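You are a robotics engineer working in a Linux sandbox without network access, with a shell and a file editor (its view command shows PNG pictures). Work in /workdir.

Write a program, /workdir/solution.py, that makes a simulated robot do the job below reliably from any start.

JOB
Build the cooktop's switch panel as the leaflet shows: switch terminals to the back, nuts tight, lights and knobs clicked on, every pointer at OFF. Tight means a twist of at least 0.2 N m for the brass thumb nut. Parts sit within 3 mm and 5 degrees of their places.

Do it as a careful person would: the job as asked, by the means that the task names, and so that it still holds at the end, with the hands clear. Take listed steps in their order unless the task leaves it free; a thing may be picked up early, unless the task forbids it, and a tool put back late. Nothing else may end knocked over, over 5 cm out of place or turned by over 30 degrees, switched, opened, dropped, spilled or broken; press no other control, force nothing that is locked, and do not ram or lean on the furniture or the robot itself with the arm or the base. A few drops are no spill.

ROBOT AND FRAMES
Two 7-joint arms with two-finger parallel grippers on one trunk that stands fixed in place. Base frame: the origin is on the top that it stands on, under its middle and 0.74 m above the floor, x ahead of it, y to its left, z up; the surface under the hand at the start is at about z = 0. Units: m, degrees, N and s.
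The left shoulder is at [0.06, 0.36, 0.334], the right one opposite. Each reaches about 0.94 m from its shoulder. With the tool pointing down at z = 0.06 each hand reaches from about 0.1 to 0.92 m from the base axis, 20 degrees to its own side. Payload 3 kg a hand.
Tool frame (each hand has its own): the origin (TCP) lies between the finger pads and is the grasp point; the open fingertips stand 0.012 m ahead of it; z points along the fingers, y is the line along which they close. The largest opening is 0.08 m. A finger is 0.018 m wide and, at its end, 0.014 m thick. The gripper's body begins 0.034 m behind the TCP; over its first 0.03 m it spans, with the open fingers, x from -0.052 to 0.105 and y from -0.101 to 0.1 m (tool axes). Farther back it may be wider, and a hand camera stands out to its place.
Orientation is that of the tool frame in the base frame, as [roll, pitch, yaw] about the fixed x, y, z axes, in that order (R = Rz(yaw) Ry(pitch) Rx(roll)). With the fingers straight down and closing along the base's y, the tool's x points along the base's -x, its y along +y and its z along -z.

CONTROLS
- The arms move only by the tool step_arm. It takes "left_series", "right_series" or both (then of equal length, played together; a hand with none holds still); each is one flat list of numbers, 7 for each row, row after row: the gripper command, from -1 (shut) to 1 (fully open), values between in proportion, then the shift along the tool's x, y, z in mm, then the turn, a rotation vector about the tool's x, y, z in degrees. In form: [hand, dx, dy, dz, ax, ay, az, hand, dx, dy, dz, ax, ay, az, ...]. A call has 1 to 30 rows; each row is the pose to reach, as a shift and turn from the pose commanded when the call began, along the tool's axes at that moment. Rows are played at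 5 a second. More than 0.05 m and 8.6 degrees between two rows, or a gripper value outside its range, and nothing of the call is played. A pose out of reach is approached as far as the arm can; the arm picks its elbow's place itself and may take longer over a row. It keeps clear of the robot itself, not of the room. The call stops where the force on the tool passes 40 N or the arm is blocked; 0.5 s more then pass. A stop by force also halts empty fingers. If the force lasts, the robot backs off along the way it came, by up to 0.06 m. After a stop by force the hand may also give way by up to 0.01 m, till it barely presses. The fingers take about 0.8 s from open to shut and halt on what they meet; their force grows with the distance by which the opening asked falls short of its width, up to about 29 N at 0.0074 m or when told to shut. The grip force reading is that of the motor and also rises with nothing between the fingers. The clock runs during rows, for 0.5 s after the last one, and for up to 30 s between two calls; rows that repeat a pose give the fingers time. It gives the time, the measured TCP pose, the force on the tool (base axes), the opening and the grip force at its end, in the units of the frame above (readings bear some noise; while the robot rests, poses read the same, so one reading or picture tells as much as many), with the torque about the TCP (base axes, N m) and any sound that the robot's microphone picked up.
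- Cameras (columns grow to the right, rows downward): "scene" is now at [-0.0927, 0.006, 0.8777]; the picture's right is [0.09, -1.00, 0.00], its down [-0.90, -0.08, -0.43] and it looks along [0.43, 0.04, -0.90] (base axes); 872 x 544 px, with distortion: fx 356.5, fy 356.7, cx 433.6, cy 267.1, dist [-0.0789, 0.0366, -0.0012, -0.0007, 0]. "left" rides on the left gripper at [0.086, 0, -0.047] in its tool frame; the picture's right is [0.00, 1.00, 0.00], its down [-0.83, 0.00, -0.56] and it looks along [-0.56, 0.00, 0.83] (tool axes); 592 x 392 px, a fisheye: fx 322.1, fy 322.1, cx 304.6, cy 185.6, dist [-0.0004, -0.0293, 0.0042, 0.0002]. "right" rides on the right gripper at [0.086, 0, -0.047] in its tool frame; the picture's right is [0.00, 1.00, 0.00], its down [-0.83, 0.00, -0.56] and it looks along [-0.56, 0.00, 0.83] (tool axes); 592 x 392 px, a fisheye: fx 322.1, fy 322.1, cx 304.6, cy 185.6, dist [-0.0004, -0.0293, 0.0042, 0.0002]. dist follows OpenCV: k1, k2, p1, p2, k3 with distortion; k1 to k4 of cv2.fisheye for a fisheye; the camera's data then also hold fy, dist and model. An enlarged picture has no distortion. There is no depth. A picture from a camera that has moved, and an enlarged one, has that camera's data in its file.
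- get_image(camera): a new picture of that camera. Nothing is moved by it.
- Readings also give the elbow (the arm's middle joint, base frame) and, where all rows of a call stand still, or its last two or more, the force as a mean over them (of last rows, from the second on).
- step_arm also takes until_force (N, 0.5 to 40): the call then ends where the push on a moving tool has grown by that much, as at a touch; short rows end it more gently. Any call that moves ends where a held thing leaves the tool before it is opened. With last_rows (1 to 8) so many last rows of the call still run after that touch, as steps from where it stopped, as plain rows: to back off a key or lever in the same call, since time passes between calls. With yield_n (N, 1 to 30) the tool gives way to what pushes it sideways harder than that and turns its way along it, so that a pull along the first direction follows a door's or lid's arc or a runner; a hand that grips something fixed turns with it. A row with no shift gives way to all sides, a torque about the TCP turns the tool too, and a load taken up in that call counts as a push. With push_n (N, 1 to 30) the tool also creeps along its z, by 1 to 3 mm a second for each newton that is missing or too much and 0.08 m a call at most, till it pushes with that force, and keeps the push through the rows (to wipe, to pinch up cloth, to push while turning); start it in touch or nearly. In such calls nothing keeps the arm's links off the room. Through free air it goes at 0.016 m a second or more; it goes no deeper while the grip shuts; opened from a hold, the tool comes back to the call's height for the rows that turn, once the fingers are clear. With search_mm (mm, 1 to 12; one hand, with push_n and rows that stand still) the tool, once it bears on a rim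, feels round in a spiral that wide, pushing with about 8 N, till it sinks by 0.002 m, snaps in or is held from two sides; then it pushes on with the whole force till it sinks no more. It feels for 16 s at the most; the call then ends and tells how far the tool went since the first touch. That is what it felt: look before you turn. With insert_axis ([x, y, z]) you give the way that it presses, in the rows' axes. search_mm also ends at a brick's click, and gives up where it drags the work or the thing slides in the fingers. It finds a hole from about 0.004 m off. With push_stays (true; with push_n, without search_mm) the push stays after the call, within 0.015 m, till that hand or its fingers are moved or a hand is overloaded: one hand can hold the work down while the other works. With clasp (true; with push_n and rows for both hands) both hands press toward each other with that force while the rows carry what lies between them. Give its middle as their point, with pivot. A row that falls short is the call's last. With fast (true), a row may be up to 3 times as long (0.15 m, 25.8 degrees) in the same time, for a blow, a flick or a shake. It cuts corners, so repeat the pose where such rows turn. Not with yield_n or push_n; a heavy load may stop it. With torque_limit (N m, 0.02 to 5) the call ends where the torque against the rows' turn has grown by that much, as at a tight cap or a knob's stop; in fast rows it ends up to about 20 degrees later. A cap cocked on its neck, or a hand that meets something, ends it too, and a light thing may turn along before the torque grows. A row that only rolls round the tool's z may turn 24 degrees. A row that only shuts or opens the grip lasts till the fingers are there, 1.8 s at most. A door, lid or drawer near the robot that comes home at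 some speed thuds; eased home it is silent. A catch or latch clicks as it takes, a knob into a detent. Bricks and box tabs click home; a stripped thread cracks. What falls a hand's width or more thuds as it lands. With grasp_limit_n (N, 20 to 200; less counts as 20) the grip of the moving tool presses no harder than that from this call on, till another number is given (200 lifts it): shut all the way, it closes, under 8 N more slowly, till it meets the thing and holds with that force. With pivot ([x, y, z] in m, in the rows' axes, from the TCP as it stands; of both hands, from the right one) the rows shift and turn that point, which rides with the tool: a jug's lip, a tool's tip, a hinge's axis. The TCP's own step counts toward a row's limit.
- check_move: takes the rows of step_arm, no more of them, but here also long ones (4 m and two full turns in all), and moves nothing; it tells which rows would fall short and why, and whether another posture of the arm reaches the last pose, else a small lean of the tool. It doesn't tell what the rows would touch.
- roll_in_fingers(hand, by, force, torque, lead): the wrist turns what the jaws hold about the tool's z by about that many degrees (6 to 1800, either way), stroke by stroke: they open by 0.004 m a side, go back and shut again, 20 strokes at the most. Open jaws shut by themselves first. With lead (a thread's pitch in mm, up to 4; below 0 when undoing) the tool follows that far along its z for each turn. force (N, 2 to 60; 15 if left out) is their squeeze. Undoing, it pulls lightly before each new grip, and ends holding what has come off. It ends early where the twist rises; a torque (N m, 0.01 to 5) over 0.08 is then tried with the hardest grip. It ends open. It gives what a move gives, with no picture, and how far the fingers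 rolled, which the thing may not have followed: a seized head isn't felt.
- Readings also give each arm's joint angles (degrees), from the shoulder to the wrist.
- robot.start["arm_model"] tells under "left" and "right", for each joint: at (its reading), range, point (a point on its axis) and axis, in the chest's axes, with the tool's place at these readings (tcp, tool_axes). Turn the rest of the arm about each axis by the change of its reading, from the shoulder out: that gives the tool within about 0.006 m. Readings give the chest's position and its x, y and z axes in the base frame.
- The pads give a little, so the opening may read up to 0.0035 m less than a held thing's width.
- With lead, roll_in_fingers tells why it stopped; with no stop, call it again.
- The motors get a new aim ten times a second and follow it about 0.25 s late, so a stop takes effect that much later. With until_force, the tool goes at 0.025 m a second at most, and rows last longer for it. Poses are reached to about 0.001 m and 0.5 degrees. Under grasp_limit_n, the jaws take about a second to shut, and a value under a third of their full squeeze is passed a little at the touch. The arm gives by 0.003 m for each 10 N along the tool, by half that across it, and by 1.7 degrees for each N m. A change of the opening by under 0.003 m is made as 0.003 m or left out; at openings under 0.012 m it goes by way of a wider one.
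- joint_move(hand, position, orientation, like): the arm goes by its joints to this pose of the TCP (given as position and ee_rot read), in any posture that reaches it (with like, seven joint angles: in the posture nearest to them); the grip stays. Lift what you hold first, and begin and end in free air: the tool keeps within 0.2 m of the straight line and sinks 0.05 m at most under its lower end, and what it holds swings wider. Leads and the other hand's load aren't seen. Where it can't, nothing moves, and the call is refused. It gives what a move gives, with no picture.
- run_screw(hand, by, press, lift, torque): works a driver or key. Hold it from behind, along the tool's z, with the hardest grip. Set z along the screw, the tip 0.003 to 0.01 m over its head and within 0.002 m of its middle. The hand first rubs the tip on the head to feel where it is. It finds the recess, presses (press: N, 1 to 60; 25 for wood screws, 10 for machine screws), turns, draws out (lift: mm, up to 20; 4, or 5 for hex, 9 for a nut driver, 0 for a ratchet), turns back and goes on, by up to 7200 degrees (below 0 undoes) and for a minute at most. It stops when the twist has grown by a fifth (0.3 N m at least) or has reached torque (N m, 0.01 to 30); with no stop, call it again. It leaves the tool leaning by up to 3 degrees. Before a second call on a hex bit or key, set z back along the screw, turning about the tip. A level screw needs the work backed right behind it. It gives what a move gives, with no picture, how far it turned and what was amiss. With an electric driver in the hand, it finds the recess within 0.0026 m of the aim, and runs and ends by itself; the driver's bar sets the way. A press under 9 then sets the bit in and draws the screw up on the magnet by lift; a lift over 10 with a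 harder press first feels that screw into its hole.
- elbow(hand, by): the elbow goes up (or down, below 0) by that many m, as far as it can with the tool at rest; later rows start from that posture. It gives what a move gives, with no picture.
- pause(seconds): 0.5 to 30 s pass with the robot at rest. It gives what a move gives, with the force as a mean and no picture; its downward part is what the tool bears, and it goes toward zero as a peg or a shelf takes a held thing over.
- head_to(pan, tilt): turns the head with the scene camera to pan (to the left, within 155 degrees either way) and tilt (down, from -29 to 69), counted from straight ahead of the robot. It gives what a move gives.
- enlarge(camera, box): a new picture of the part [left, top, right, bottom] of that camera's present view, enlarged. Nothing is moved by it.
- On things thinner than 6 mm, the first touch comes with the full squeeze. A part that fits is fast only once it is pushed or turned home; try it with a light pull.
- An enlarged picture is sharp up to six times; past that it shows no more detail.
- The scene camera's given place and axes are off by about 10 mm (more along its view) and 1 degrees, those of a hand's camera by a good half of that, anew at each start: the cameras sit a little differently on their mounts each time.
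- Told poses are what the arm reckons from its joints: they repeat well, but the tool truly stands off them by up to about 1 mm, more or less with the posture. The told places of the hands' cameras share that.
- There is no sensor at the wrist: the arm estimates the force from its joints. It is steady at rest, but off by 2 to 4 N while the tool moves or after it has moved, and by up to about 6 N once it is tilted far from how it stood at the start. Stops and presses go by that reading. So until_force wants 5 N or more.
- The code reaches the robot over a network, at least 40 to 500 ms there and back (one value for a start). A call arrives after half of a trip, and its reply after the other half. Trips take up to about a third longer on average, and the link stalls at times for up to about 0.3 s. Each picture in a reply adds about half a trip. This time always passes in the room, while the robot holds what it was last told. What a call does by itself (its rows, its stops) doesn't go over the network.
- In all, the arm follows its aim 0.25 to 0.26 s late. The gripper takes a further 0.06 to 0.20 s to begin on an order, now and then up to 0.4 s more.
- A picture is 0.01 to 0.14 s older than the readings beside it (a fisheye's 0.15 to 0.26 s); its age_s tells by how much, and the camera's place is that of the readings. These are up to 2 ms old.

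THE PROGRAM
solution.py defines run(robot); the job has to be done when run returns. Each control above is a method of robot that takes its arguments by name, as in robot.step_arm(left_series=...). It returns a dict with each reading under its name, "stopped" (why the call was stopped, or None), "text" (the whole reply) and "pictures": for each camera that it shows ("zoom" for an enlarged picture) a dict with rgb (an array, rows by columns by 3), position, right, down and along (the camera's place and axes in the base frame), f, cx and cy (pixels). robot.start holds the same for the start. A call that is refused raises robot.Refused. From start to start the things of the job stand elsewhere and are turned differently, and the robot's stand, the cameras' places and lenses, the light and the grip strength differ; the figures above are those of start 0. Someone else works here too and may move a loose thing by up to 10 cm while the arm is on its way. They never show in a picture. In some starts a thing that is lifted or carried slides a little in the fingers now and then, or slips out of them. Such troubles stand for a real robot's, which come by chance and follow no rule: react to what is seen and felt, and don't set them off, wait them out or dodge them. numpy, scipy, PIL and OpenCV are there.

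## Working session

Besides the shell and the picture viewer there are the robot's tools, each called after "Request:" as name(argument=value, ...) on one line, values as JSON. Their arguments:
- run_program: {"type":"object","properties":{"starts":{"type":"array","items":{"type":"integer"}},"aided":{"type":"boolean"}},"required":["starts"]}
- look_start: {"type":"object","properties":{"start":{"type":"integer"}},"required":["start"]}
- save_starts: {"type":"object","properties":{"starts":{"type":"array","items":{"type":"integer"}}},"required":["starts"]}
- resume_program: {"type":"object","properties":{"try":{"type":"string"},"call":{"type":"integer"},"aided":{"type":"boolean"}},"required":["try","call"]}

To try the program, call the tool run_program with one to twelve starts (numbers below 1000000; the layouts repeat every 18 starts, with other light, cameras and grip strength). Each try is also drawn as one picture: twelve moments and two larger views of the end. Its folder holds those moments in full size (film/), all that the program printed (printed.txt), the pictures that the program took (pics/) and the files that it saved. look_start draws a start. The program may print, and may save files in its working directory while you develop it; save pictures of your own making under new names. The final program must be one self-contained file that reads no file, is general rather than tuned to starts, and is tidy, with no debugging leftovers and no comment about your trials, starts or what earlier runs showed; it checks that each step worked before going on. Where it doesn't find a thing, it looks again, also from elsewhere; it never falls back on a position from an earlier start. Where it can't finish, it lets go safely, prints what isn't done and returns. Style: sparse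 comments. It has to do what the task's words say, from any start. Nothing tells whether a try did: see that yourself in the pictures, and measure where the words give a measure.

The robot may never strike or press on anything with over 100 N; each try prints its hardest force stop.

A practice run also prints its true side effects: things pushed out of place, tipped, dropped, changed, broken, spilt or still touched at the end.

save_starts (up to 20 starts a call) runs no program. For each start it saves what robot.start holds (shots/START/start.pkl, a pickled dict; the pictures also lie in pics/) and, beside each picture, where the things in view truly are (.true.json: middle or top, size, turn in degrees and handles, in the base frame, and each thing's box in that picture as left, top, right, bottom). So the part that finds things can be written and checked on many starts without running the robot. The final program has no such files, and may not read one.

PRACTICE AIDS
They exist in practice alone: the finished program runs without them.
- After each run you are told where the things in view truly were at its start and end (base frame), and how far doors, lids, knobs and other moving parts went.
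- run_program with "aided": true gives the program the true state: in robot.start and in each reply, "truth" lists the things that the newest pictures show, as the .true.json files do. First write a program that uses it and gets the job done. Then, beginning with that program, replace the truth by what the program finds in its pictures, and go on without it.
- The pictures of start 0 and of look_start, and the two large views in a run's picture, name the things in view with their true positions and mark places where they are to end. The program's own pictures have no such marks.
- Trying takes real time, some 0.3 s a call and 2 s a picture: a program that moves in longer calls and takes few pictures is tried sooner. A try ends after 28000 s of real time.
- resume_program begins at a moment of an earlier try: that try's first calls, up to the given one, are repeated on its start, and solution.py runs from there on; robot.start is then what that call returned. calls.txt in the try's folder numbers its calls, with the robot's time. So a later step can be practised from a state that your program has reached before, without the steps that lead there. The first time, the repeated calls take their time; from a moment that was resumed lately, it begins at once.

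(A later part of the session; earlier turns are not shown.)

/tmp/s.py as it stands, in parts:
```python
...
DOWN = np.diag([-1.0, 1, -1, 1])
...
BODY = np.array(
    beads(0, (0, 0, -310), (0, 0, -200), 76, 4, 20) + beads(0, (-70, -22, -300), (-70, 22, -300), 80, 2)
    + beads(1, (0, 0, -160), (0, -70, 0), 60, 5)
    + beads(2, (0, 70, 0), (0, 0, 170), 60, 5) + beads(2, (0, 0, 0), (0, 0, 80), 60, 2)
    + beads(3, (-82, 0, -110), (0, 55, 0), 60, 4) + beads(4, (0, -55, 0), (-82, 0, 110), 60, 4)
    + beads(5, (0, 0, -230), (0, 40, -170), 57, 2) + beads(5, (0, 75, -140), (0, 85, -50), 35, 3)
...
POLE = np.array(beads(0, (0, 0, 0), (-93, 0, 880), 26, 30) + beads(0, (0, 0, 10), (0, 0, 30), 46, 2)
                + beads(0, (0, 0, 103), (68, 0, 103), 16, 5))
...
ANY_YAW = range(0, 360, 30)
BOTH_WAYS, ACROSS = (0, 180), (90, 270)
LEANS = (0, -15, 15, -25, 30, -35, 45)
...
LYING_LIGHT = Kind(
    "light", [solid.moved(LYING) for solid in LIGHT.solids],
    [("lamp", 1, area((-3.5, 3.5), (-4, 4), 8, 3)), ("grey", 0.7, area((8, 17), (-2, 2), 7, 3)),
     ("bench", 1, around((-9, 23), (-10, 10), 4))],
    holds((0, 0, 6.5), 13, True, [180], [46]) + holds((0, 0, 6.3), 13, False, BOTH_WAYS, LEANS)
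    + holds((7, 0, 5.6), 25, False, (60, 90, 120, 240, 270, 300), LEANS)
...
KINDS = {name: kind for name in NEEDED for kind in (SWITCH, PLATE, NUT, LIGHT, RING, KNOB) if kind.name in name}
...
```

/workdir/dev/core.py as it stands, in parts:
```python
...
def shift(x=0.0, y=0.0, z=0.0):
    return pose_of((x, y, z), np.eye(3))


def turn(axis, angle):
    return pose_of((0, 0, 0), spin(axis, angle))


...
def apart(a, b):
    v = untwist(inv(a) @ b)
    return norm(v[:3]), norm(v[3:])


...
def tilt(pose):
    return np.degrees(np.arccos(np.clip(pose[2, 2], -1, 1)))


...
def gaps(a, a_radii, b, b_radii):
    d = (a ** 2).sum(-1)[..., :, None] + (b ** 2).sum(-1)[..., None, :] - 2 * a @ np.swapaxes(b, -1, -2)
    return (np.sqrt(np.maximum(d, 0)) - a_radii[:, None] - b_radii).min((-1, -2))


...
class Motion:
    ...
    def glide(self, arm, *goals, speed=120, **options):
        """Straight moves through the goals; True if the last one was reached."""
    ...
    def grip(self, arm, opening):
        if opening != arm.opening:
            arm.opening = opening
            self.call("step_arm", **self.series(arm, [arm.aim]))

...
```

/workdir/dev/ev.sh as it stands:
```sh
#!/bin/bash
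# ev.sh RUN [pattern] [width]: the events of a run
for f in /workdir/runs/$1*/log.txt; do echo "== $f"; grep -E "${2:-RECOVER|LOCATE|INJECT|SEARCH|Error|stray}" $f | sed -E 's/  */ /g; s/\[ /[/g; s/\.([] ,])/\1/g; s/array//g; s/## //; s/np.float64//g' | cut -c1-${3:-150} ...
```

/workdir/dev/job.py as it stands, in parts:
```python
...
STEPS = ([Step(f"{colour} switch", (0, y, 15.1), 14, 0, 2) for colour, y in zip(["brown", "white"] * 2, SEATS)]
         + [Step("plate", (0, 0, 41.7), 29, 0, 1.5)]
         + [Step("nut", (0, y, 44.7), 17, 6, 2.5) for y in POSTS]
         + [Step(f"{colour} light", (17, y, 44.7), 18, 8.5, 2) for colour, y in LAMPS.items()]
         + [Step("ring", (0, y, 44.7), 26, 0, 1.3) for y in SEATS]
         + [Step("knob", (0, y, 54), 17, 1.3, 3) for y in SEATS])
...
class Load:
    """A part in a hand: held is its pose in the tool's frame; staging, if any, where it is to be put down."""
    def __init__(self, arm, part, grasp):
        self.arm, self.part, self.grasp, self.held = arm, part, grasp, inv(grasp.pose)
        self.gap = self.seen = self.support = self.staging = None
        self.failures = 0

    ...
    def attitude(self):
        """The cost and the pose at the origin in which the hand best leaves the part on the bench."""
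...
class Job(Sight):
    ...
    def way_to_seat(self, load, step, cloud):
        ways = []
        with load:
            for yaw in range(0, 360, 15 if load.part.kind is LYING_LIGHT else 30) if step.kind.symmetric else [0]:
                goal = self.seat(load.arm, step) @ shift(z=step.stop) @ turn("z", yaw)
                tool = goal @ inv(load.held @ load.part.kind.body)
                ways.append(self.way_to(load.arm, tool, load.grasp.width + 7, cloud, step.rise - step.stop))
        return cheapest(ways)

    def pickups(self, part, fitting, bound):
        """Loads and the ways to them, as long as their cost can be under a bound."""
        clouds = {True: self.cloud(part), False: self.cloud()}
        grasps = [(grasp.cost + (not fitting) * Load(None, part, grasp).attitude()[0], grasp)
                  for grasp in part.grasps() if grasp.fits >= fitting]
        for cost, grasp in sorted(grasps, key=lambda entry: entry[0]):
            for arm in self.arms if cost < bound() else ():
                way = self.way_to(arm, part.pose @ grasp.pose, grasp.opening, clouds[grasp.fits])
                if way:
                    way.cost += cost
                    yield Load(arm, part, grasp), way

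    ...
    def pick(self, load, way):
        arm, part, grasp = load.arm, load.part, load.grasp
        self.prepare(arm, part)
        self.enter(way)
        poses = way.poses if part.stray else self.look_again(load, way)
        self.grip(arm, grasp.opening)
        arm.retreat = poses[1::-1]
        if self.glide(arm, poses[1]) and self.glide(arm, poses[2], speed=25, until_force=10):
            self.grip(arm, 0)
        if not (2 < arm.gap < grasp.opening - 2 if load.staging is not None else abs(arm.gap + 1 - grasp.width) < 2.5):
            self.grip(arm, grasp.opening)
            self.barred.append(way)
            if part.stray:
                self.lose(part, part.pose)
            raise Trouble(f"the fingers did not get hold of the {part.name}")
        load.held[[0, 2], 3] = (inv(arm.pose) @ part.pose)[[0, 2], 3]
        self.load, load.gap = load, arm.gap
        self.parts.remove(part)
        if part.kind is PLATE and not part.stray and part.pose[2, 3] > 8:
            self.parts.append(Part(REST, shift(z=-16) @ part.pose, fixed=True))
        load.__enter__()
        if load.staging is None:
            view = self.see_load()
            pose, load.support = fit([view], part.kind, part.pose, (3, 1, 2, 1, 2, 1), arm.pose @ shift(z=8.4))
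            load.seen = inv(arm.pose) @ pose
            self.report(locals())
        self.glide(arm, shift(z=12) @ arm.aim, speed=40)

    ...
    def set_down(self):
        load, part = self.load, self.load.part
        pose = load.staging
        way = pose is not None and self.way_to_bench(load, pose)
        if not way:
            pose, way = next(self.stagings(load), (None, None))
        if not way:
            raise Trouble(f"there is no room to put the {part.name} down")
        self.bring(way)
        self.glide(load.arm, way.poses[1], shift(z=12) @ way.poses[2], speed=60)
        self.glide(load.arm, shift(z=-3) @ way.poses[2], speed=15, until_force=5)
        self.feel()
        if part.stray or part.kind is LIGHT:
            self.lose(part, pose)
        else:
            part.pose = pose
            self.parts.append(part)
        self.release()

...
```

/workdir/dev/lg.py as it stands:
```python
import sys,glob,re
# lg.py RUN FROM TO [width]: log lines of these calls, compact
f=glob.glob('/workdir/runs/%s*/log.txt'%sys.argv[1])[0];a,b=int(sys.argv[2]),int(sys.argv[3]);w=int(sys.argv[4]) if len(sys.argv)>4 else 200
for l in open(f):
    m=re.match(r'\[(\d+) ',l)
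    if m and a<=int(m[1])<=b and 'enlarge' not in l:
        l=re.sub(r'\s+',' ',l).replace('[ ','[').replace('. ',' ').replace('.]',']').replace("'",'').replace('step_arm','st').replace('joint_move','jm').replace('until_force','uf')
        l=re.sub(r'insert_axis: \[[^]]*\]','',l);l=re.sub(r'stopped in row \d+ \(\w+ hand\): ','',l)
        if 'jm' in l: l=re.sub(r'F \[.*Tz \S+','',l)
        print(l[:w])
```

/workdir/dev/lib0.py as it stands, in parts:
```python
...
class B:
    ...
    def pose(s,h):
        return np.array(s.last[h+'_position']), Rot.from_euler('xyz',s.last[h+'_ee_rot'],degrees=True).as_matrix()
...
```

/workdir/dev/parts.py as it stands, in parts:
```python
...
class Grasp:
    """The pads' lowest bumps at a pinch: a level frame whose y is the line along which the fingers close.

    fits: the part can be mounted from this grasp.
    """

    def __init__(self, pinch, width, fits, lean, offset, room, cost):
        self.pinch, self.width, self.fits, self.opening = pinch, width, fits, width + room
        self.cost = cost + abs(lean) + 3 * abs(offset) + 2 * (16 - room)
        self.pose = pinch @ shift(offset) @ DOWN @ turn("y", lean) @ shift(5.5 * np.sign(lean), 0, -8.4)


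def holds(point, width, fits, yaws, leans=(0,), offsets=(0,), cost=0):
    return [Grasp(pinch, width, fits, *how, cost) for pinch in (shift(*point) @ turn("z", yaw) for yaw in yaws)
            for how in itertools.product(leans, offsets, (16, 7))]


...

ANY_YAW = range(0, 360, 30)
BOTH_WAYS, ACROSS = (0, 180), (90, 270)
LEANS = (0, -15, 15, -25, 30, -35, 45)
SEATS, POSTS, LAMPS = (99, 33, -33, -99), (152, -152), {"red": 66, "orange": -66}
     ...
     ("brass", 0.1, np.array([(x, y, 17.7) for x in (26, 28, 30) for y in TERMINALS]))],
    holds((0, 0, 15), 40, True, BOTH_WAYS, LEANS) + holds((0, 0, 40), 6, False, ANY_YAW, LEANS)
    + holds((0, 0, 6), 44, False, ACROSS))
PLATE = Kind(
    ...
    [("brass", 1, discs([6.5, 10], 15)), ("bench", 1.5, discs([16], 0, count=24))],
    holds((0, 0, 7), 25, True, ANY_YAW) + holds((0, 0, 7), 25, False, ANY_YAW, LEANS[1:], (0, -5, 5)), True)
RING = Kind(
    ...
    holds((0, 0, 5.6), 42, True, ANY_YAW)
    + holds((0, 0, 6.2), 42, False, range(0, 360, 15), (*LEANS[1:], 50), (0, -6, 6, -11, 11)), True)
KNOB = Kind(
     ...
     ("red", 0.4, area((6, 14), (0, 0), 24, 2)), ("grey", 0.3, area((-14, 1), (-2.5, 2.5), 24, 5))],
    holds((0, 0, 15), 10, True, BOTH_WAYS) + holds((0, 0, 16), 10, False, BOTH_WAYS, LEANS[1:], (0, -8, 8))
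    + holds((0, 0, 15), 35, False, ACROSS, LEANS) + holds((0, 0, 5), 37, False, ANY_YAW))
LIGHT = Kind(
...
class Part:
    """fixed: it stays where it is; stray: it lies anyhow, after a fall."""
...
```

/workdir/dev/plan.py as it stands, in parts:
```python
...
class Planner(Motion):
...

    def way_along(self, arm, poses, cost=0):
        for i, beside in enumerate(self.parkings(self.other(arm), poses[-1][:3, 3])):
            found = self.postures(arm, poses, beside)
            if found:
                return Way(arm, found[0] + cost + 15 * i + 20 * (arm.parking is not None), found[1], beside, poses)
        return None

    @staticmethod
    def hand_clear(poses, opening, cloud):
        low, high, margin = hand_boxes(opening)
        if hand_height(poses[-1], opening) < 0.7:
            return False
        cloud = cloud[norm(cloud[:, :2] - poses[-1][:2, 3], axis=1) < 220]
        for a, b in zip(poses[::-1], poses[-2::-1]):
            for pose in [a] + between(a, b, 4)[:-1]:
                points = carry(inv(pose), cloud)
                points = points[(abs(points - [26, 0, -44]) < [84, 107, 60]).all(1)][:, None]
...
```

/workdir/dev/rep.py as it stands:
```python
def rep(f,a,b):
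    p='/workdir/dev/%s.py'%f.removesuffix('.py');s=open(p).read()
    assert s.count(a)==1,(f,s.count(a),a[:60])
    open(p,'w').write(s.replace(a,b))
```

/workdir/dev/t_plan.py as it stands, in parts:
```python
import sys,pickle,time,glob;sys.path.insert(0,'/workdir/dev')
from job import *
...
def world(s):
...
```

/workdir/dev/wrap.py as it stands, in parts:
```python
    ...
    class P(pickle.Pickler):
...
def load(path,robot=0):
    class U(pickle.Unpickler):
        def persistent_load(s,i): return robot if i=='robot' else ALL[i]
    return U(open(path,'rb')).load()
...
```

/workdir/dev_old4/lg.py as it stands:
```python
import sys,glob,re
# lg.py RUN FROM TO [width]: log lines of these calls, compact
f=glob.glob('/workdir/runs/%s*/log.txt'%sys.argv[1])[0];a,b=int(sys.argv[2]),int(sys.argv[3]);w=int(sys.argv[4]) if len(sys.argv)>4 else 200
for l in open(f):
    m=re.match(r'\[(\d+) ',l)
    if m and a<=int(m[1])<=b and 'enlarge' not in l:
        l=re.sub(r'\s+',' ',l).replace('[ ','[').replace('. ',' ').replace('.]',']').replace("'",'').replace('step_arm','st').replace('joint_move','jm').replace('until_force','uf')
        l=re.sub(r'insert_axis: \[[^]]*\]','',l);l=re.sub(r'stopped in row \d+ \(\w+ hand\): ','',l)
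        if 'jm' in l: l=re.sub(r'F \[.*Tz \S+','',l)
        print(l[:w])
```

Request:
run_program(starts=[8,3], aided=true)

```text
start 8: the program ran to its end; ended at 1525 s after 580 calls; force stops 1, the hardest at 62 N; side effects: none; picture: runs/041_start8/film.png
truly, at the start (base frame, m): brown burner switch middle [0.169, -0.105, 0.026], turned -104.0 degrees; white burner switch middle [0.25, 0.005, 0.026], turned 178.0 degrees; brown burner switch middle [0.381, 0.023, 0.026], turned -82.0 degrees; white burner switch middle [0.253, 0.101, 0.026], turned -88.0 degrees; dial plate middle [0.443, -0.272, 0.018], turned -98.0 degrees; dial ring middle [0.178, -0.319, 0.005], turned -111.0 degrees; dial ring middle [0.479, -0.557, 0.005], turned -49.0 degrees; dial ring middle [0.146, -0.68, 0.005], turned 92.0 degrees; brass thumb nut middle [0.272, -0.69, 0.008], turned -109.0 degrees; brass thumb nut middle [0.456, -0.739, 0.008], turned -107.0 degrees; red pilot light middle [0.529, 0.092, 0.006], turned -22.0 degrees; orange pilot light middle [0.507, -0.022, 0.007], turned 9.0 degrees; burner knob middle [0.409, -0.525, 0.012], turned -58.0 degrees; burner knob middle [0.565, -0.503, 0.012], turned -122.0 degrees; burner knob middle [0.659, -0.494, 0.012], turned 71.0 degrees; burner knob middle [0.396, -0.674, 0.012], turned -91.0 degrees
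truly, at the end (base frame, m): brown burner switch middle [0.308, -0.297, 0.041], turned -90.0 degrees; white burner switch middle [0.308, -0.364, 0.041], turned -90.0 degrees; brown burner switch middle [0.308, -0.166, 0.041], turned -90.0 degrees; white burner switch middle [0.307, -0.232, 0.041], turned -90.0 degrees; dial plate middle [0.303, -0.265, 0.043], turned -90.0 degrees; dial ring middle [0.178, -0.319, 0.005], turned -111.0 degrees; dial ring middle [0.304, -0.167, 0.049], turned 72.0 degrees; dial ring middle [0.304, -0.297, 0.049], turned 105.0 degrees; dial ring middle [0.302, -0.233, 0.049], turned -147.0 degrees; brass thumb nut middle [0.303, -0.417, 0.052], turned 156.0 degrees; brass thumb nut middle [0.303, -0.113, 0.052], turned -32.0 degrees; red pilot light middle [0.32, -0.199, 0.043], turned 6.0 degrees; orange pilot light middle [0.32, -0.331, 0.043], turned 18.0 degrees; burner knob middle [0.409, -0.525, 0.012], turned -58.0 degrees; burner knob middle [0.565, -0.503, 0.012], turned -122.0 degrees; burner knob middle [0.659, -0.494, 0.012], turned 71.0 degrees
Trying again: a part slipped out of the fingers.
Trying again: a part slipped out of the fingers.
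Trying again: a part slipped out of the fingers.
Trying again: no way was found to take the ring.
Trying again: no way was found to take the ring.
Trying again: no way was found to take the ring.
Trying again: no way was found to take the ring.
Trying again: no way was found to take the ring.
Trying again: no way was found to take the ring.
Trying again: no way was found to take the ring.
FAILED 12 LookupError('too many troubles')
done at 1525.2 []

start 3: the program ran to its end; ended at 1323 s after 496 calls; force stops 1, the hardest at 51 N; side effects: none; picture: runs/041_start3/film.png
truly, at the start (base frame, m): brown burner switch middle [0.255, 0.149, 0.026], turned 119.0 degrees; white burner switch middle [0.226, 0.25, 0.026], turned 89.0 degrees; brown burner switch middle [0.345, 0.128, 0.026], turned -90.0 degrees; white burner switch middle [0.314, 0.264, 0.026], turned -81.0 degrees; dial plate middle [0.423, -0.165, 0.018], turned -90.0 degrees; dial ring middle [0.184, -0.421, 0.005], turned 177.0 degrees; dial ring middle [0.178, -0.222, 0.005], turned -146.0 degrees; dial ring middle [0.513, -0.231, 0.005], turned 11.0 degrees; dial ring middle [0.367, -0.49, 0.005], turned -79.0 degrees; brass thumb nut middle [0.211, -0.594, 0.008], turned -153.0 degrees; brass thumb nut middle [0.381, -0.578, 0.008], turned -12.0 degrees; red pilot light middle [0.501, 0.114, 0.018], turned 66.0 degrees; orange pilot light middle [0.404, 0.036, 0.006], turned 33.0 degrees; burner knob middle [0.39, -0.425, 0.012], turned -87.0 degrees; burner knob middle [0.31, -0.553, 0.012], turned -97.0 degrees; burner knob middle [0.468, -0.384, 0.012], turned -15.0 degrees
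truly, at the end (base frame, m): brown burner switch middle [0.308, -0.198, 0.041], turned -90.0 degrees; white burner switch middle [0.308, -0.264, 0.041], turned -90.0 degrees; brown burner switch middle [0.307, -0.066, 0.041], turned -90.0 degrees; white burner switch middle [0.307, -0.132, 0.041], turned -90.0 degrees; dial plate middle [0.304, -0.164, 0.043], turned -90.0 degrees; dial ring middle [0.303, -0.066, 0.049], turned -93.0 degrees; dial ring middle [0.135, -0.284, 0.005], turned -147.0 degrees; dial ring middle [0.303, -0.133, 0.049], turned 42.0 degrees; dial ring middle [0.304, -0.198, 0.049], turned -18.0 degrees; brass thumb nut middle [0.303, -0.317, 0.052], turned 159.0 degrees; brass thumb nut middle [0.303, -0.013, 0.052], turned 162.0 degrees; red pilot light middle [0.321, -0.098, 0.043], turned 36.0 degrees; orange pilot light middle [0.321, -0.23, 0.043], turned 24.0 degrees; burner knob middle [0.39, -0.425, 0.012], turned -87.0 degrees; burner knob middle [0.31, -0.553, 0.012], turned -97.0 degrees; burner knob middle [0.468, -0.384, 0.012], turned -15.0 degrees
Trying again: the nut is not where it was.
Trying again: the ring lies otherwise than thought.
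Trying again: the fingers did not get hold of the ring.
Trying again: the ring is not where it was.
Trying again: no way was found to take the ring.
Trying again: no way was found to take the ring.
Trying again: no way was found to take the ring.
Trying again: no way was found to take the ring.
Trying again: no way was found to take the ring.
Trying again: no way was found to take the ring.
Trying again: no way was found to take the ring.
FAILED 12 LookupError('too many troubles')
done at 1323.3 []
```

```bash
cd /workdir; tail -3 /tmp/plan.txt | cut -c1-200; dev/ev.sh 041 'RECOVER|LOCATE|SEARCH|Error|PICK ring|DROP|REFUSED|passed|40 N' 150 | awk 'NR<200' | grep -v "no way\|SEARCH ring"; python dev/lg.py 041_start8 44 56 200 | cut -c1-260
```

```text
16 y8 (3s) swR66 swL67 swR92 swR92 plR22 nuR80 nuR100 liR48 li*R29 riR22 riR42 riL64 ri*L79(78s) knL38 knL27 knL22 (no knob) 108s
14 y-180 (53s) swL63 swL20 swL36 swL75 plL23 nuR61 nuR141 liR83 liR90 riR24 riR90 ri*R61(83s) FAIL:ring@[[181.0, -342.0]](43s) knR19 knR34 knR89 (no knob) 195s
17 y54 (4s) swR99 swL65 swL90 swL63 plL22 nuL76 nuL39 li*L23 liL73 riL38 riL27 riR60 ri*R68(75s) knR20 knR21 knR22 (no knob) 105s
== /workdir/runs/041_start3/log.txt
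[71 123s] PICK ring right [183.78 -423.17] cost 67 ('staging', ([182.72, -117.39]), 'tilt 0')
[216 368s] step_arm r {'until_force': 6} [303.7 -12.5 69.9] gap 24.1 F [-0.6 -1.6 -0.7] Tz 0.07 stopped in row 5 (right hand): the force on the tool p
[243 558s] RECOVER the nut is not where it was
[243 558s] SEARCH nut [211.07 -595.21 0 ]
[253 576s] LOCATE nut [211 -595 3] 3 1.22 (([212, -595, -0]), 'tilt 0') 6s []
[357 875s] PICK ring left [182.72 -117.39] cost 8 
[360 879s] RECOVER the ring lies otherwise than thought
[360 879s] PICK ring left [181.14 -118.35] cost 7 
[380 903s] PICK ring left [513.75 -230.85] cost 16 
[400 929s] PICK ring left [177.33 -222.19] cost 27 
[409 942s] RECOVER the fingers did not get hold of the ring
[410 944s] PICK ring left [177.74 -222.22] cost 26 
[414 948s] RECOVER the ring is not where it was
[414 948s] PICK ring right [367.33 -490.19] cost 33 
[443 1023s] LOCATE ring [134 -285 2] 2 0.94 (([137, -284, 0]), 'tilt 3') 3s []
[452 1072s] LOCATE ring [136 -284 2] 2 0.98 (([136, -285, -1]), 'tilt 1') 3s []
[461 1124s] LOCATE ring [136 -284 2] 2 1.03 (([134, -285, 3]), 'tilt 1') 3s []
[470 1174s] LOCATE ring [134 -285 2] 2 1.00 (([134, -285, -1]), 'tilt 2') 3s []
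[481 1229s] LOCATE ring [134 -285 2] 2 0.94 (([136, -285, -2]), 'tilt 1') 4s []
[492 1282s] LOCATE ring [134 -285 2] 2 1.03 (([134, -285, 1]), 'tilt 3') 4s []
 if s.troubles>6: raise LookupError('too many troubles')
LookupError: too many troubles
[492 1282s] RECOVER None
== /workdir/runs/041_start8/log.txt
[132 249s] DROP a part slipped out of the fingers None None [([271 , -75.1, 86.5]), ([193.7, -906.7, 391.4])]
[132 249s] RECOVER a part slipped out of the fingers
[134 253s] SEARCH white switch [271.07 -75.05 63.2 ]
[142 266s] LOCATE white switch [272 -79 35] 3 0.86 (([263, -45, 1]), 'tilt 1') 11s []
[241 573s] DROP a part slipped out of the fingers [304.31 -416.91 109.1 ] [48 13 -70 154 -149 -25 -21] [([199 , 875.3, 517.6]), ([393.4, -441.3, 117.5
[241 573s] RECOVER a part slipped out of the fingers
[242 575s] SEARCH nut [397.19 -442.12 102.9 ]
[250 588s] LOCATE nut [395 -442 44] 3 0.00 False 15s [([0.491, -0.451, 0.008], 180)]
[259 616s] LOCATE nut [491 -452 10] 3 0.89 (([491, -451, 14]), 'tilt 179') 4s [([0.491, -0.451, 0.008], 180)]
[275 656s] SEARCH nut [501.88 -453.06 16.74]
[286 671s] LOCATE nut [507 -448 6] 3 1.16 (([493, -465, -0]), 'tilt 0') 8s []
[302 692s] DROP a part slipped out of the fingers None None [([199.2, 875 , 518 ]), ([493.1, -465.9, 103.2])]
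[302 692s] RECOVER a part slipped out of the fingers
[303 697s] SEARCH nut [493.15 -465.96 88 ]
[312 710s] LOCATE nut [493 -466 38] 3 1.20 (([493, -466, -1]), 'tilt 2') 5s []
[442 1077s] PICK ring right [477.53 -557.79] cost 29 
[467 1118s] PICK ring right [146.54 -680.55] cost 14 
[485 1150s] step_arm r {'push_n': 8, 'search_mm': 4, 'insert_axis': [0.003490651415223732, -0.0017453177327606496, 0.9999923845803573]} [302 -232.4 56
[485 1150s] TEXT ["right joints allow a turn about the tool's z of: [260.0, -80.0]", 'the right tool went since the first touch: [-0.0017, -0.0005, -0
[490 1156s] PICK ring right [125.5 -491.87] cost 67 ('staging', ([260.78, -765.25]), 'tilt 0')
[506 1211s] PICK ring right [260.78 -765.25] cost 9 
[543 1294s] LOCATE ring [177 -319 2] 2 1.07 (([178, -319, -2]), 'tilt 0') 4s []
[548 1330s] LOCATE ring [178 -319 2] 2 1.07 (([178, -320, -2]), 'tilt 1') 3s []
[553 1366s] LOCATE ring [179 -320 2] 2 0.00 False 10s []
[559 1382s] LOCATE ring [178 -321 10] 2 1.06 (([178, -319, 1]), 'tilt 0') 3s []
[564 1418s] LOCATE ring [178 -319 2] 2 1.08 (([178, -320, 6]), 'tilt 179') 3s []
[569 1454s] LOCATE ring [178 -320 2] 2 1.09 (([178, -319, -1]), 'tilt 1') 4s []
[574 1490s] LOCATE ring [178 -319 2] 2 1.05 (([178, -320, -2]), 'tilt 1') 3s []
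 if s.troubles>6: raise LookupError('too many troubles')
LookupError: too many troubles
[574 1490s] RECOVER None
[45 68s] jm r [336.5 -323.3 201.7] gap 79.9  J[8 -31 -2 168 1 53 -174] 
[47 71s] jm r [443.3 -320.7 193.9] gap 79.9  J[-8 -18 14 165 -74 18 -122] 
[48 74s] jm r [290.3 -278 123.1] gap 79.9  J[-27 -5 30 162 -148 -17 -72] 
[50 78s] jm r [423.5 -381 282.8] gap 79.9  J[-31 -44 48 167 -37 37 -5] 
[51 81s] jm r [303.7 -239.2 202.3] gap 79.9  J[-34 -80 65 172 73 87 62] 
[52 81s] ## CAL right [1.03 1.18 -17.78 0.43 0.1 -0.29] [303.74 -264.77 0 0 0 0.12] 
[52 81s] ## NOTE | plate [442 -273 16] -8 sc0.91 | knob [564 -505 0] -33 sc0.70 | orange light [515 -22 0] -169 sc0.59 | knob [407 -525 0] 29 sc0.55 
[52 81s] ## NOTE | ring [177 -319 0] 0 sc0.82 | white switch [251 9 0] -92 sc0.66 | brown switch [165 -104 0] -15 sc0.56 | brown switch [378 22 0] 8 sc0.54 
[52 81s] ## NOTE | white switch [251 9 0] -92 sc0.78 | red light [535 97 0] -121 sc0.74 | holder [464 14 0] 180 sc0.64 | white switch [249 101 0] 1 sc0.63 | brown switch [377 22 0] 8 sc0.58 | orange l
[52 81s] ## NOTE | white switch [249 101 0] 2 sc0.67 | white switch [251 9 0] -92 sc0.78 | brown switch [165 -104 0] -15 sc0.56 | brown switch [377 22 0] 8 sc0.58 
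[52 81s] ## NOTE | nut [454 -739 0] 0 sc0.97 | nut [270 -689 0] 0 sc0.92 | ring [478 -558 0] 0 sc0.82 | knob [564 -505 0] -33 sc0.70 | knob [659 -496 0] 160 sc0.67 | knob [394 -674 0] -3 sc0.67 | knob
[52 81s] ## NOTE | nut [270 -689 0] 0 sc0.92 | knob [394 -674 0] -3 sc0.67 | knob [407 -525 0] 30 sc0.58 
[53 105s] jm r [199.5 -601.6 236.7] gap 79.9  J[-58 -36 -2 166 -1 60 2] 
[54 105s] ## NOTE | nut [273 -690 0] 0 sc0.89 | ring [147 -681 0] 0 sc0.83 | ring [126 -492 0] 0 sc0.81 | knob [408 -525 0] 30 sc0.64 | knob [396 -674 0] -2 sc0.52 
[55 136s] pause {seconds: 0.5} 
[55 136s] ## CHECKPOINT 0 call 55 13:38:53 
[55 136s] ## PICK brown switch right [377.47 21.97] cost 11 
[56 141s] jm r [455.1 -398.7 196 ] gap 79.9  J[-7 -10 2 152 -2 43 23] 
```

```bash
cd /workdir; python dev/lg.py 041_start3 400 414 210; grep -h "passed" runs/039*/log.txt runs/041*/log.txt | cut -c1-220;  python dev/lg.py 041_start3 212 219 170; python dev/lg.py 041_start8 483 488 270
```

```text
[400 929s] pause {seconds: 0.5} 
[400 929s] ## CHECKPOINT 11 call 400 13:59:23 
[400 929s] ## PICK ring left [177.33 -222.19] cost 27 
[401 934s] jm l [222.1 -169.1 103 ] gap 80.1  J[71 22 2 126 -2 31 -46] 
[403 934s] ## NOTE | ring [178 -222 0] 0 sc0.68 true-est [0.3 0.2 0.8] yaw -56.0 
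[405 936s] st l [222.2 -169 103 ] gap 58.1 F [1.9 -1.5 -0.8] Tz -0.17 
[406 938s] st l [177.1 -222.5 44.1] gap 58.1 F [1.3 -1.5 -0.7] Tz -0.17 
[407 940s] st l {uf: 10} [177.8 -222.1 14.4] gap 58.1 F [0.1 -0.5 -0.3] Tz -0.12 
[408 941s] st l [177.7 -222.1 14.4] gap 0.0 F [0.2 -0.5 -0.3] Tz -0.13 
[409 942s] st l [177.8 -222.1 14.3] gap 58.1 F [0.3 -0.6 -0.4] Tz -0.14 
[409 942s] ## RECOVER the fingers did not get hold of the ring 
[410 944s] st l [222.6 -168.8 103.1] gap 58.1 F [1.4 -1.2 -0.9] Tz -0.07 
[410 944s] ## PICK ring left [177.74 -222.22] cost 26 
[411 947s] jm l [223 -168.8 103.1] gap 58.1  J[84 23 -11 126 9 32 -83] 
[413 948s] st l [222.9 -168.9 103.2] gap 80.1 F [0.8 -2.6 -1.3] Tz -0.17 
[414 948s] ## NOTE | ring [134 -285 0] 0 sc0.63 
[414 948s] ## RECOVER the ring is not where it was 
[414 948s] ## PICK ring right [367.33 -490.19] cost 33 
[510 1103s] step_arm r {'push_n': 30} [305.1   2.5  74.6] gap 9.6 F [-1.6  0.6  1.5] Tz 0.03 stopped in row 6 (right hand): the force on the tool passed its limit at 42 N (the readings are from after the heard: snap 
[431 1190s] step_arm r {'push_n': 30} [ 320.7 -197.5   68. ] gap 0.0 F [ 1.3 -1.2 -1. ] Tz -0.06 stopped in row 2 (right hand): the force on the tool passed its limit at 42 N (the readings are from after the heard: snap 
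[216 368s] step_arm r {'until_force': 6} [303.7 -12.5  69.9] gap 24.1 F [-0.6 -1.6 -0.7] Tz 0.07 stopped in row 5 (right hand): the force on the tool passed its limit at 51 N (the readings are from after the 
[485 1150s] step_arm r {'push_n': 8, 'search_mm': 4, 'insert_axis': [0.003490651415223732, -0.0017453177327606496, 0.9999923845803573]} [ 302.  -232.4   56.7] gap 41.1 F [ 0.5 -0.2  0.7] Tz -0.02 stopped in row 3 (right 
[485 1150s]    TEXT ["right joints allow a turn about the tool's z of: [260.0, -80.0]", 'the right tool went since the first touch: [-0.0017, -0.0005, -0.0006]', 'stops so far: 1, the hardest at 62 N', 'stopped in row 3 
[212 360s] st r [514.1 -178.6 99.3] gap 24.1 F [-0.1 -2.9 0.4] Tz 0.13 
[213 365s] st r [303.7 -12.6 87.1] gap 24.1 F [-0.5 -1.3 -1.1] Tz 0.06 
[214 365s] ## LOAD nut 0.97 [0.9 -1.5 0.3 -0 ] 0.97 [0.9 -1.5 0.4 -0 ] 0.97 [0.9 -1.5 0.4 -0.1] true-est [0.5 -0.5 -0.1] yaw 75.9 
[215 366s] st r [304 -12.2 77.7] gap 24.1 F [-1.4 0.3 -1.2] Tz 0.16 
[216 368s] st r {uf: 6} [303.7 -12.5 69.9] gap 24.1 F [-0.6 -1.6 -0.7] Tz 0.07 the force on the tool passed its limit at 51 N (the readings are from after the 
[217 374s] st r {push_n: 8, search_mm: 4, } [303.5 -12.8 65.8] gap 24.1 F [0.2 -1.4 -0.6] Tz 0.04 it sank and bears again, or is held from two sides 
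[217 374s] TEXT ["right joints allow a turn about the tools z of: [260.0, -160.0]", the right tool went since the first touch: [0.0, -0.0001, 0.0], stops so far: 1, the h
[218 375s] st r [303.4 -12.8 65.7] gap 38.1 F [0.2 -1.3 -1.4] Tz 0.06 
[219 376s] st r [303.5 -12.8 65.7] gap 38.1 F [0.2 -1.4 -1.4] Tz 0.05 
[483 1144s] st r [303.9 -231.7 85.1] gap 41.1 F [0.4 0.4 0.5] Tz 0.03 
[484 1147s] st r {uf: 6} [303.9 -231.6 62.1] gap 41.1 F [1.3 -0.3 -0.7] Tz -0.05 TOUCH 
[485 1150s] st r {push_n: 8, search_mm: 4, } [302 -232.4 56.7] gap 41.1 F [0.5 -0.2 0.7] Tz -0.02 the force on the tool passed its limit at 62 N (the readings are from after the 
[485 1150s] TEXT ["right joints allow a turn about the tools z of: [260.0, -80.0]", the right tool went since the first touch: [-0.0017, -0.0005, -0.0006], stops so far: 1, the hardest at 62 N, the force on the tool passed its limit at 62 N (the readings are from after 
[486 1152s] st r [302 -232.4 56.7] gap 50.0 F [0.3 0.3 0.5] Tz -0.04 
[487 1153s] st r [303.8 -231.6 107.6] gap 50.0 F [0.2 -1.4 -1.7] Tz -0.13 
[488 1155s] st r [304 -231.7 107.4] gap 79.9 F [0.2 -1.4 -1.7] Tz -0.13 
```

View /workdir/runs/041_start3/film.png

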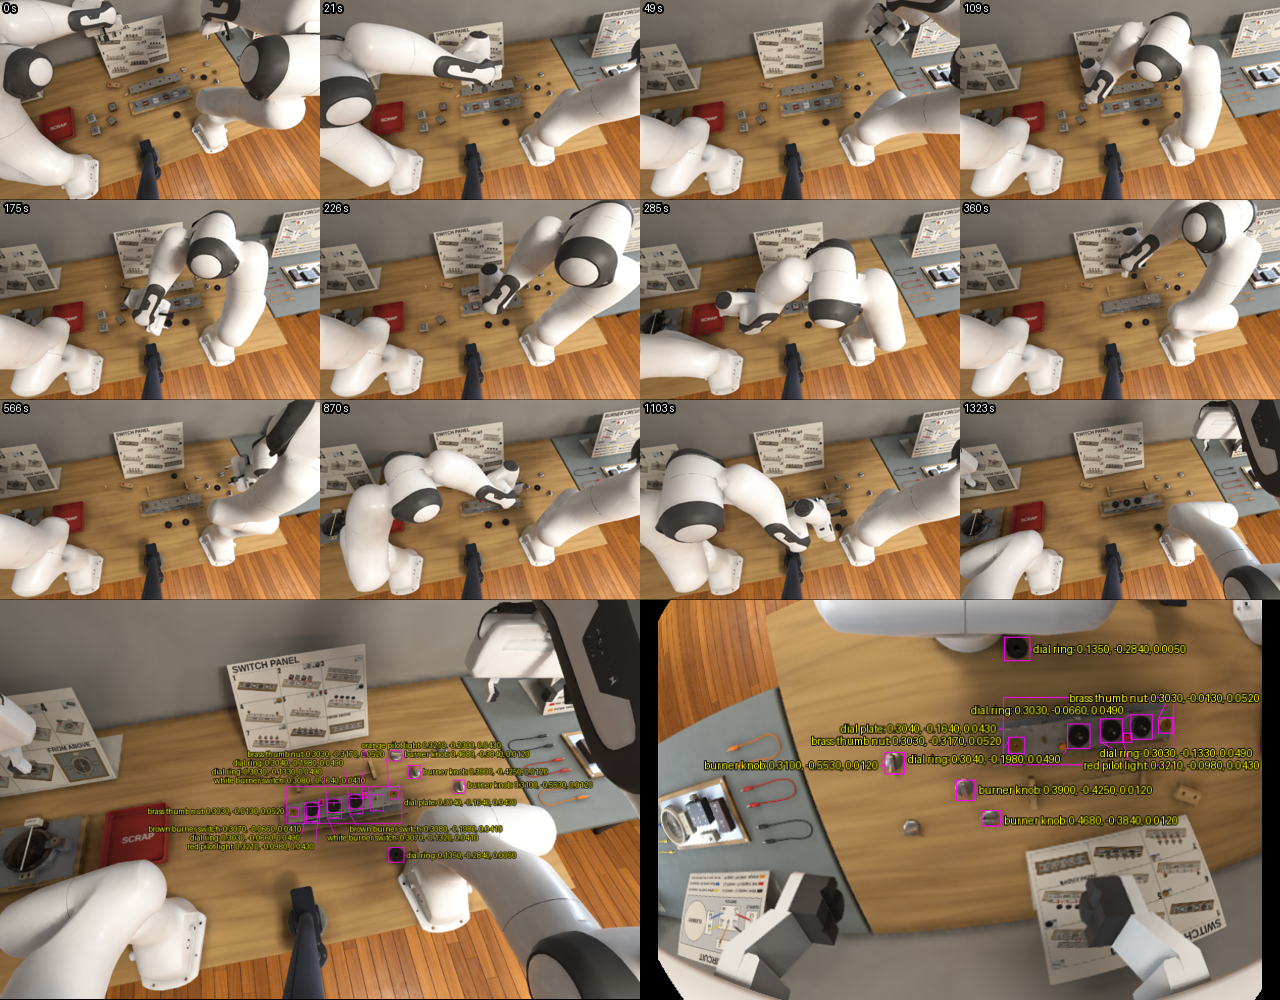

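```bash
cd /workdir/dev
cat > /tmp/e.py <<'E'
import sys;sys.path.insert(0,'/workdir/dev')
from rep import rep
rep('parts','''    fits: the part can be mounted from this grasp.
    """

    def __init__(self, pinch, width, fits, lean, offset, room, cost):
        self.pinch, self.width, self.fits, self.opening = pinch, width, fits, width + room
        self.cost = cost + abs(lean) + 3 * abs(offset) + 2 * (16 - room)
        self.pose = pinch @ shift(offset) @ DOWN @ turn("y", lean) @ shift(5.5 * np.sign(lean), 0, -8.4)


def holds(point, width, fits, yaws, leans=(0,), offsets=(0,), cost=0):
    return [Grasp(pinch, width, fits, *how, cost) for pinch in (shift(*point) @ turn("z", yaw) for yaw in yaws)
            for how in itertools.product(leans, offsets, (16, 7))]
''','''    fits: the part can be mounted from this grasp; aside: how far one finger draws the part over as they close.
    """

    def __init__(self, pinch, width, fits, lean, offset, room, cost, aside=0):
        self.pinch, self.width, self.fits, self.opening = pinch, width, fits, width + room + 2 * abs(aside)
        self.cost = cost + abs(lean) + 3 * abs(offset) + 2 * (16 - room) + 3 * abs(aside)
        self.pose = pinch @ shift(offset, aside) @ leaning(lean)
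        self.held = shift(y=aside) @ inv(self.pose)


@functools.cache
def leaning(lean):
    return DOWN @ turn("y", lean) @ shift(5.5 * np.sign(lean), 0, -8.4)


def holds(point, width, fits, yaws, leans=(0,), offsets=(0,), cost=0):
    aside = min((73 - width) / 2, 20)
    gaps_ = [(16, 0), (7, 0)] + ([] if fits else [(7, aside), (7, -aside)])
    return [Grasp(pinch, width, fits, lean, offset, room, cost, side)
            for pinch in (shift(*point) @ turn("z", yaw) for yaw in yaws)
            for lean, offset, (room, side) in itertools.product(leans, offsets, gaps_)]
''')
rep('parts','''LEANS = (0, -15, 15, -25, 30, -35, 45)''','''LEANS, STEEP = (0, -15, 15, -25, 30, -35, 45), (50, 55)''')
rep('parts','''holds((0, 0, 40), 6, False, ANY_YAW, LEANS)
    + holds((0, 0, 6), 44, False, ACROSS))''','''holds((0, 0, 40), 6, False, ANY_YAW, LEANS + (55, 70))
    + holds((0, 0, 6), 44, False, ACROSS))''')
rep('parts','''holds((0, 0, 7), 25, True, ANY_YAW) + holds((0, 0, 7), 25, False, ANY_YAW, LEANS[1:], (0, -5, 5)), True)''',
'''holds((0, 0, 7), 25, True, ANY_YAW) + holds((0, 0, 9), 25, False, FINE_YAW, LEANS[1:] + STEEP, (0, -5, 5)), True)''')
rep('parts','''    + holds((0, 0, 6.2), 42, False, range(0, 360, 15), (*LEANS[1:], 50), (0, -6, 6, -11, 11)), True)''',
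'''    + holds((0, 0, 6.2), 42, False, FINE_YAW, LEANS[1:] + STEEP[:1], (0, -6, 6, -11, 11))
    + holds((0, 0, 8.2), 42, False, FINE_YAW, STEEP[1:], (0, -5, -9), cost=10), True)''')
rep('parts','''BOTH_WAYS, LEANS[1:], (0, -8, 8))
    + holds((0, 0, 15), 35, False, ACROSS, LEANS) + holds((0, 0, 5), 37, False, ANY_YAW))''','''BOTH_WAYS, LEANS[1:] + STEEP, (0, -8, 8))
    + holds((0, 0, 15), 35, False, ACROSS, LEANS + STEEP) + holds((0, 0, 5), 37, False, ANY_YAW)
    + holds((0, 0, 6.2), 37, False, FINE_YAW, LEANS[1:] + STEEP[:1], (0, -6, 6), cost=40))''')
rep('parts','''ANY_YAW = range(0, 360, 30)
''','''ANY_YAW, FINE_YAW = range(0, 360, 30), range(0, 360, 15)
''')
rep('job','''self.held = arm, part, grasp, inv(grasp.pose)''','''self.held = arm, part, grasp, grasp.held.copy()''')
rep('job','''for yaw in range(0, 360, 15 if load.part.kind is LYING_LIGHT else 30) if step.kind.symmetric else [0]:''','''for yaw in FINE_YAW if load.part.kind is LYING_LIGHT else ANY_YAW if step.kind.symmetric else [0]:''')
rep('job','''        grasps = [(grasp.cost + (not fitting) * Load(None, part, grasp).attitude()[0], grasp)
                  for grasp in part.grasps() if grasp.fits >= fitting]
        for cost, grasp in sorted(grasps, key=lambda entry: entry[0]):
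''','''        grasps = [grasp for grasp in part.grasps() if grasp.fits >= fitting]
        grasps = itertools.compress(grasps, self.off_the_stand([part.pose @ grasp.pose for grasp in grasps]))
        grasps = [(grasp.cost + (not fitting) * Load(None, part, grasp).attitude()[0], grasp) for grasp in grasps]
        for cost, grasp in sorted(grasps, key=lambda entry: entry[0]):
''')
rep('plan','''    @staticmethod
    def hand_clear''','''    def off_the_stand(self, poses):
        """Which poses keep the hand clear of the arms' feet and the pole."""
        hand, feet, poses = BODY[BODY[:, 0] == 7], BODY[BODY[:, 0] == 0], np.reshape(poses, (-1, 4, 4))
        at = hand[:, 1:4] @ poses[:, :3, :3].transpose(0, 2, 1) + poses[:, None, :3, 3]
        return np.all([gaps(at, hand[:, 5], arm.shoulder + feet[:, 1:4], feet[:, 5]) > 2 for arm in self.arms]
                      + [gaps(at, hand[:, 4], POLE[:, 1:4], POLE[:, 4]) > 12], 0)

    @staticmethod
    def hand_clear''')
rep('job','''            part.pose = pose
''','''            part.pose = shift(*pose[:3, 3]) if part.kind.symmetric else pose
''')
rep('job','''        if self.glide(arm, poses[1]) and self.glide(arm, poses[2], speed=25, until_force=10):
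            self.grip(arm, 0)
''','''        if self.glide(arm, poses[1]):
            self.glide(arm, poses[2], speed=25, until_force=10)
        if apart(arm.pose, poses[2])[0] < 3:
            self.grip(arm, 0)
''')
E
python /tmp/e.py 2>&1 | tail -3
cat > t_map.py <<'E'
from t_plan import *
# t_map.py START BUILT KIND: cost of the cheapest pickup around the right foot
def cell(a):
    s,built,name,r,th=a;j=world(s);j.parts=[j.panel]+[Part(st.kind,j.panel.pose@st.seat,fixed=True) for st in STEPS[:built]]
    p=Part(KINDS[name],shift(60,-360)@turn('z',th)@shift(r)@turn('z',-th+20));j.parts.append(p);t=time.time();P=[]
    for x in j.pickups(p,False,lambda:min([w.cost for _,w in P]+[np.inf])-40): P.append(x)
    if not P: return '   -    (%2.0f)'%(time.time()-t)
    l,w=min(P,key=lambda x:x[1].cost);return '%s%3.0f/%2.0f%s(%2.0f)'%(l.arm.side[0],w.cost,180-tilt(w.poses[-1]),'s' if abs((l.grasp.held@l.grasp.pose)[1,3])>1 else ' ',time.time()-t)
if __name__=='__main__':
    s,b,name=int(sys.argv[1]),int(sys.argv[2]),sys.argv[3];TH=(-60,-20,0,20,45,70);pool=mp.Pool(2)
    for r in map(int,sys.argv[4:]): print(r,*pool.map(cell,[(s,b,name,r,t) for t in TH],1),flush=True)
E
time python t_map.py 8 0 ring 106 115 124 135; time python t_map.py 3 11 ring 106 115 124 135
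```

```text
106    -    ( 0)    -    ( 0)    -    ( 0)    -    ( 0)    -    ( 0)    -    ( 0)
115 r191/55s( 0)    -    ( 0)    -    ( 0)    -    ( 0) r194/55s( 1) r196/55s( 1)
124 r111/55 ( 0)    -    ( 0)    -    ( 0) r140/50 ( 0) r112/55 ( 1) r117/55 ( 1)
135 r 92/50 ( 0)    -    ( 2)    -    ( 1) r144/50 ( 1) r 94/50 ( 1) r 98/50 ( 1)
106    -    ( 0)    -    ( 0)    -    ( 0)    -    ( 0)    -    ( 0)    -    ( 0)
115 r191/55s( 0) r206/50s( 0)    -    ( 0)    -    ( 0) r196/55s( 0) r196/55s( 1)
124 r111/55 ( 0) r125/55 ( 0)    -    ( 0)    -    ( 0) r156/50 ( 0) r117/55 ( 1)
135 r 92/50 ( 0) r 96/50 ( 0) l136/25 ( 1)    -    ( 1) l111/25 ( 2) r 98/50 ( 1)
real	0m6.855s
user	0m10.339s
sys	0m0.433s

real	0m5.916s
user	0m9.558s
sys	0m0.272s
```

```bash
cd /workdir/dev; cat > /tmp/m.py <<'E'
import sys;sys.path.insert(0,'/workdir/dev')
from t_map import *
G=[]
for yaw,lean,off,side in itertools.product(FINE_YAW,LEANS+(50,55,60),(0,-12,12),(0,47,-47,57,-57)):
    g=Grasp(shift(0,0,14)@turn('z',yaw),0,True,lean,off,0,0,side);g.opening=80*(side!=0);g.cost=abs(lean)+abs(off)*3+(abs(side)>50)*30;G.append(g)
RING.grasps=sorted(G,key=lambda g:g.cost)
TH=(-60,-20,0,20,45,70);pool=mp.Pool(2)
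for s,b in((8,0),(8,11),(3,11)):
    for r in (106,115,124,135): print(s,b,r,*pool.map(cell,[(s,b,'ring',r,t) for t in TH],1),flush=True)
E
python /tmp/m.py
```

```text
8 0 106 r147/55s( 2) r144/55s( 0) r170/45s( 1) r146/55s( 1) l142/35s( 4) l142/35s( 4)
8 0 115 r117/55s( 2) r114/55s( 1) r118/55s( 1) r116/55s( 1) l108/35s( 3) l108/35s( 3)
8 0 124 r 98/50s( 1) r 97/50s( 1) l102/25s( 2) l 95/25s( 1) l 90/25s( 2) l 92/25s( 3)
8 0 135 r 89/45s( 1) r 89/45s( 1) l 84/25s( 1) l 81/25s( 1) l 78/25s( 2) l 77/25s( 3)
8 11 106 r147/55s( 2) r147/50s( 0)    -    ( 0) l153/45s( 1) l145/35s( 2) l142/35s( 4)
8 11 115 r117/55s( 2) r114/55s( 0)    -    ( 1) l120/45s( 1) l111/35s( 2) l108/35s( 3)
8 11 124 r 98/50s( 1) r 97/50s( 0)    -    ( 2) l 99/30s( 0) l 96/25s( 2) l 92/25s( 3)
8 11 135 r 89/45s( 1) r 89/45s( 0) l130/ 0s( 2) l 86/30s( 0) l 82/25s( 1) l 77/25s( 2)
3 11 106 r147/55s( 2) r144/55s( 1) r146/55s( 0) l153/45s( 0) l145/35s( 2) l142/35s( 4)
3 11 115 r117/55s( 1) r114/55s( 1) r115/55s( 1) l120/45s( 0) l111/35s( 2) l108/35s( 3)
3 11 124 r 98/50s( 1) r 96/50s( 1) r 96/50s( 1) l 99/30s( 0) l 96/25s( 2) l 92/25s( 3)
3 11 135 r 89/45s( 1) r 89/45s( 1) l 84/15s( 1) l 86/30s( 1) l 82/25s( 1) l 77/25s( 3)
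```

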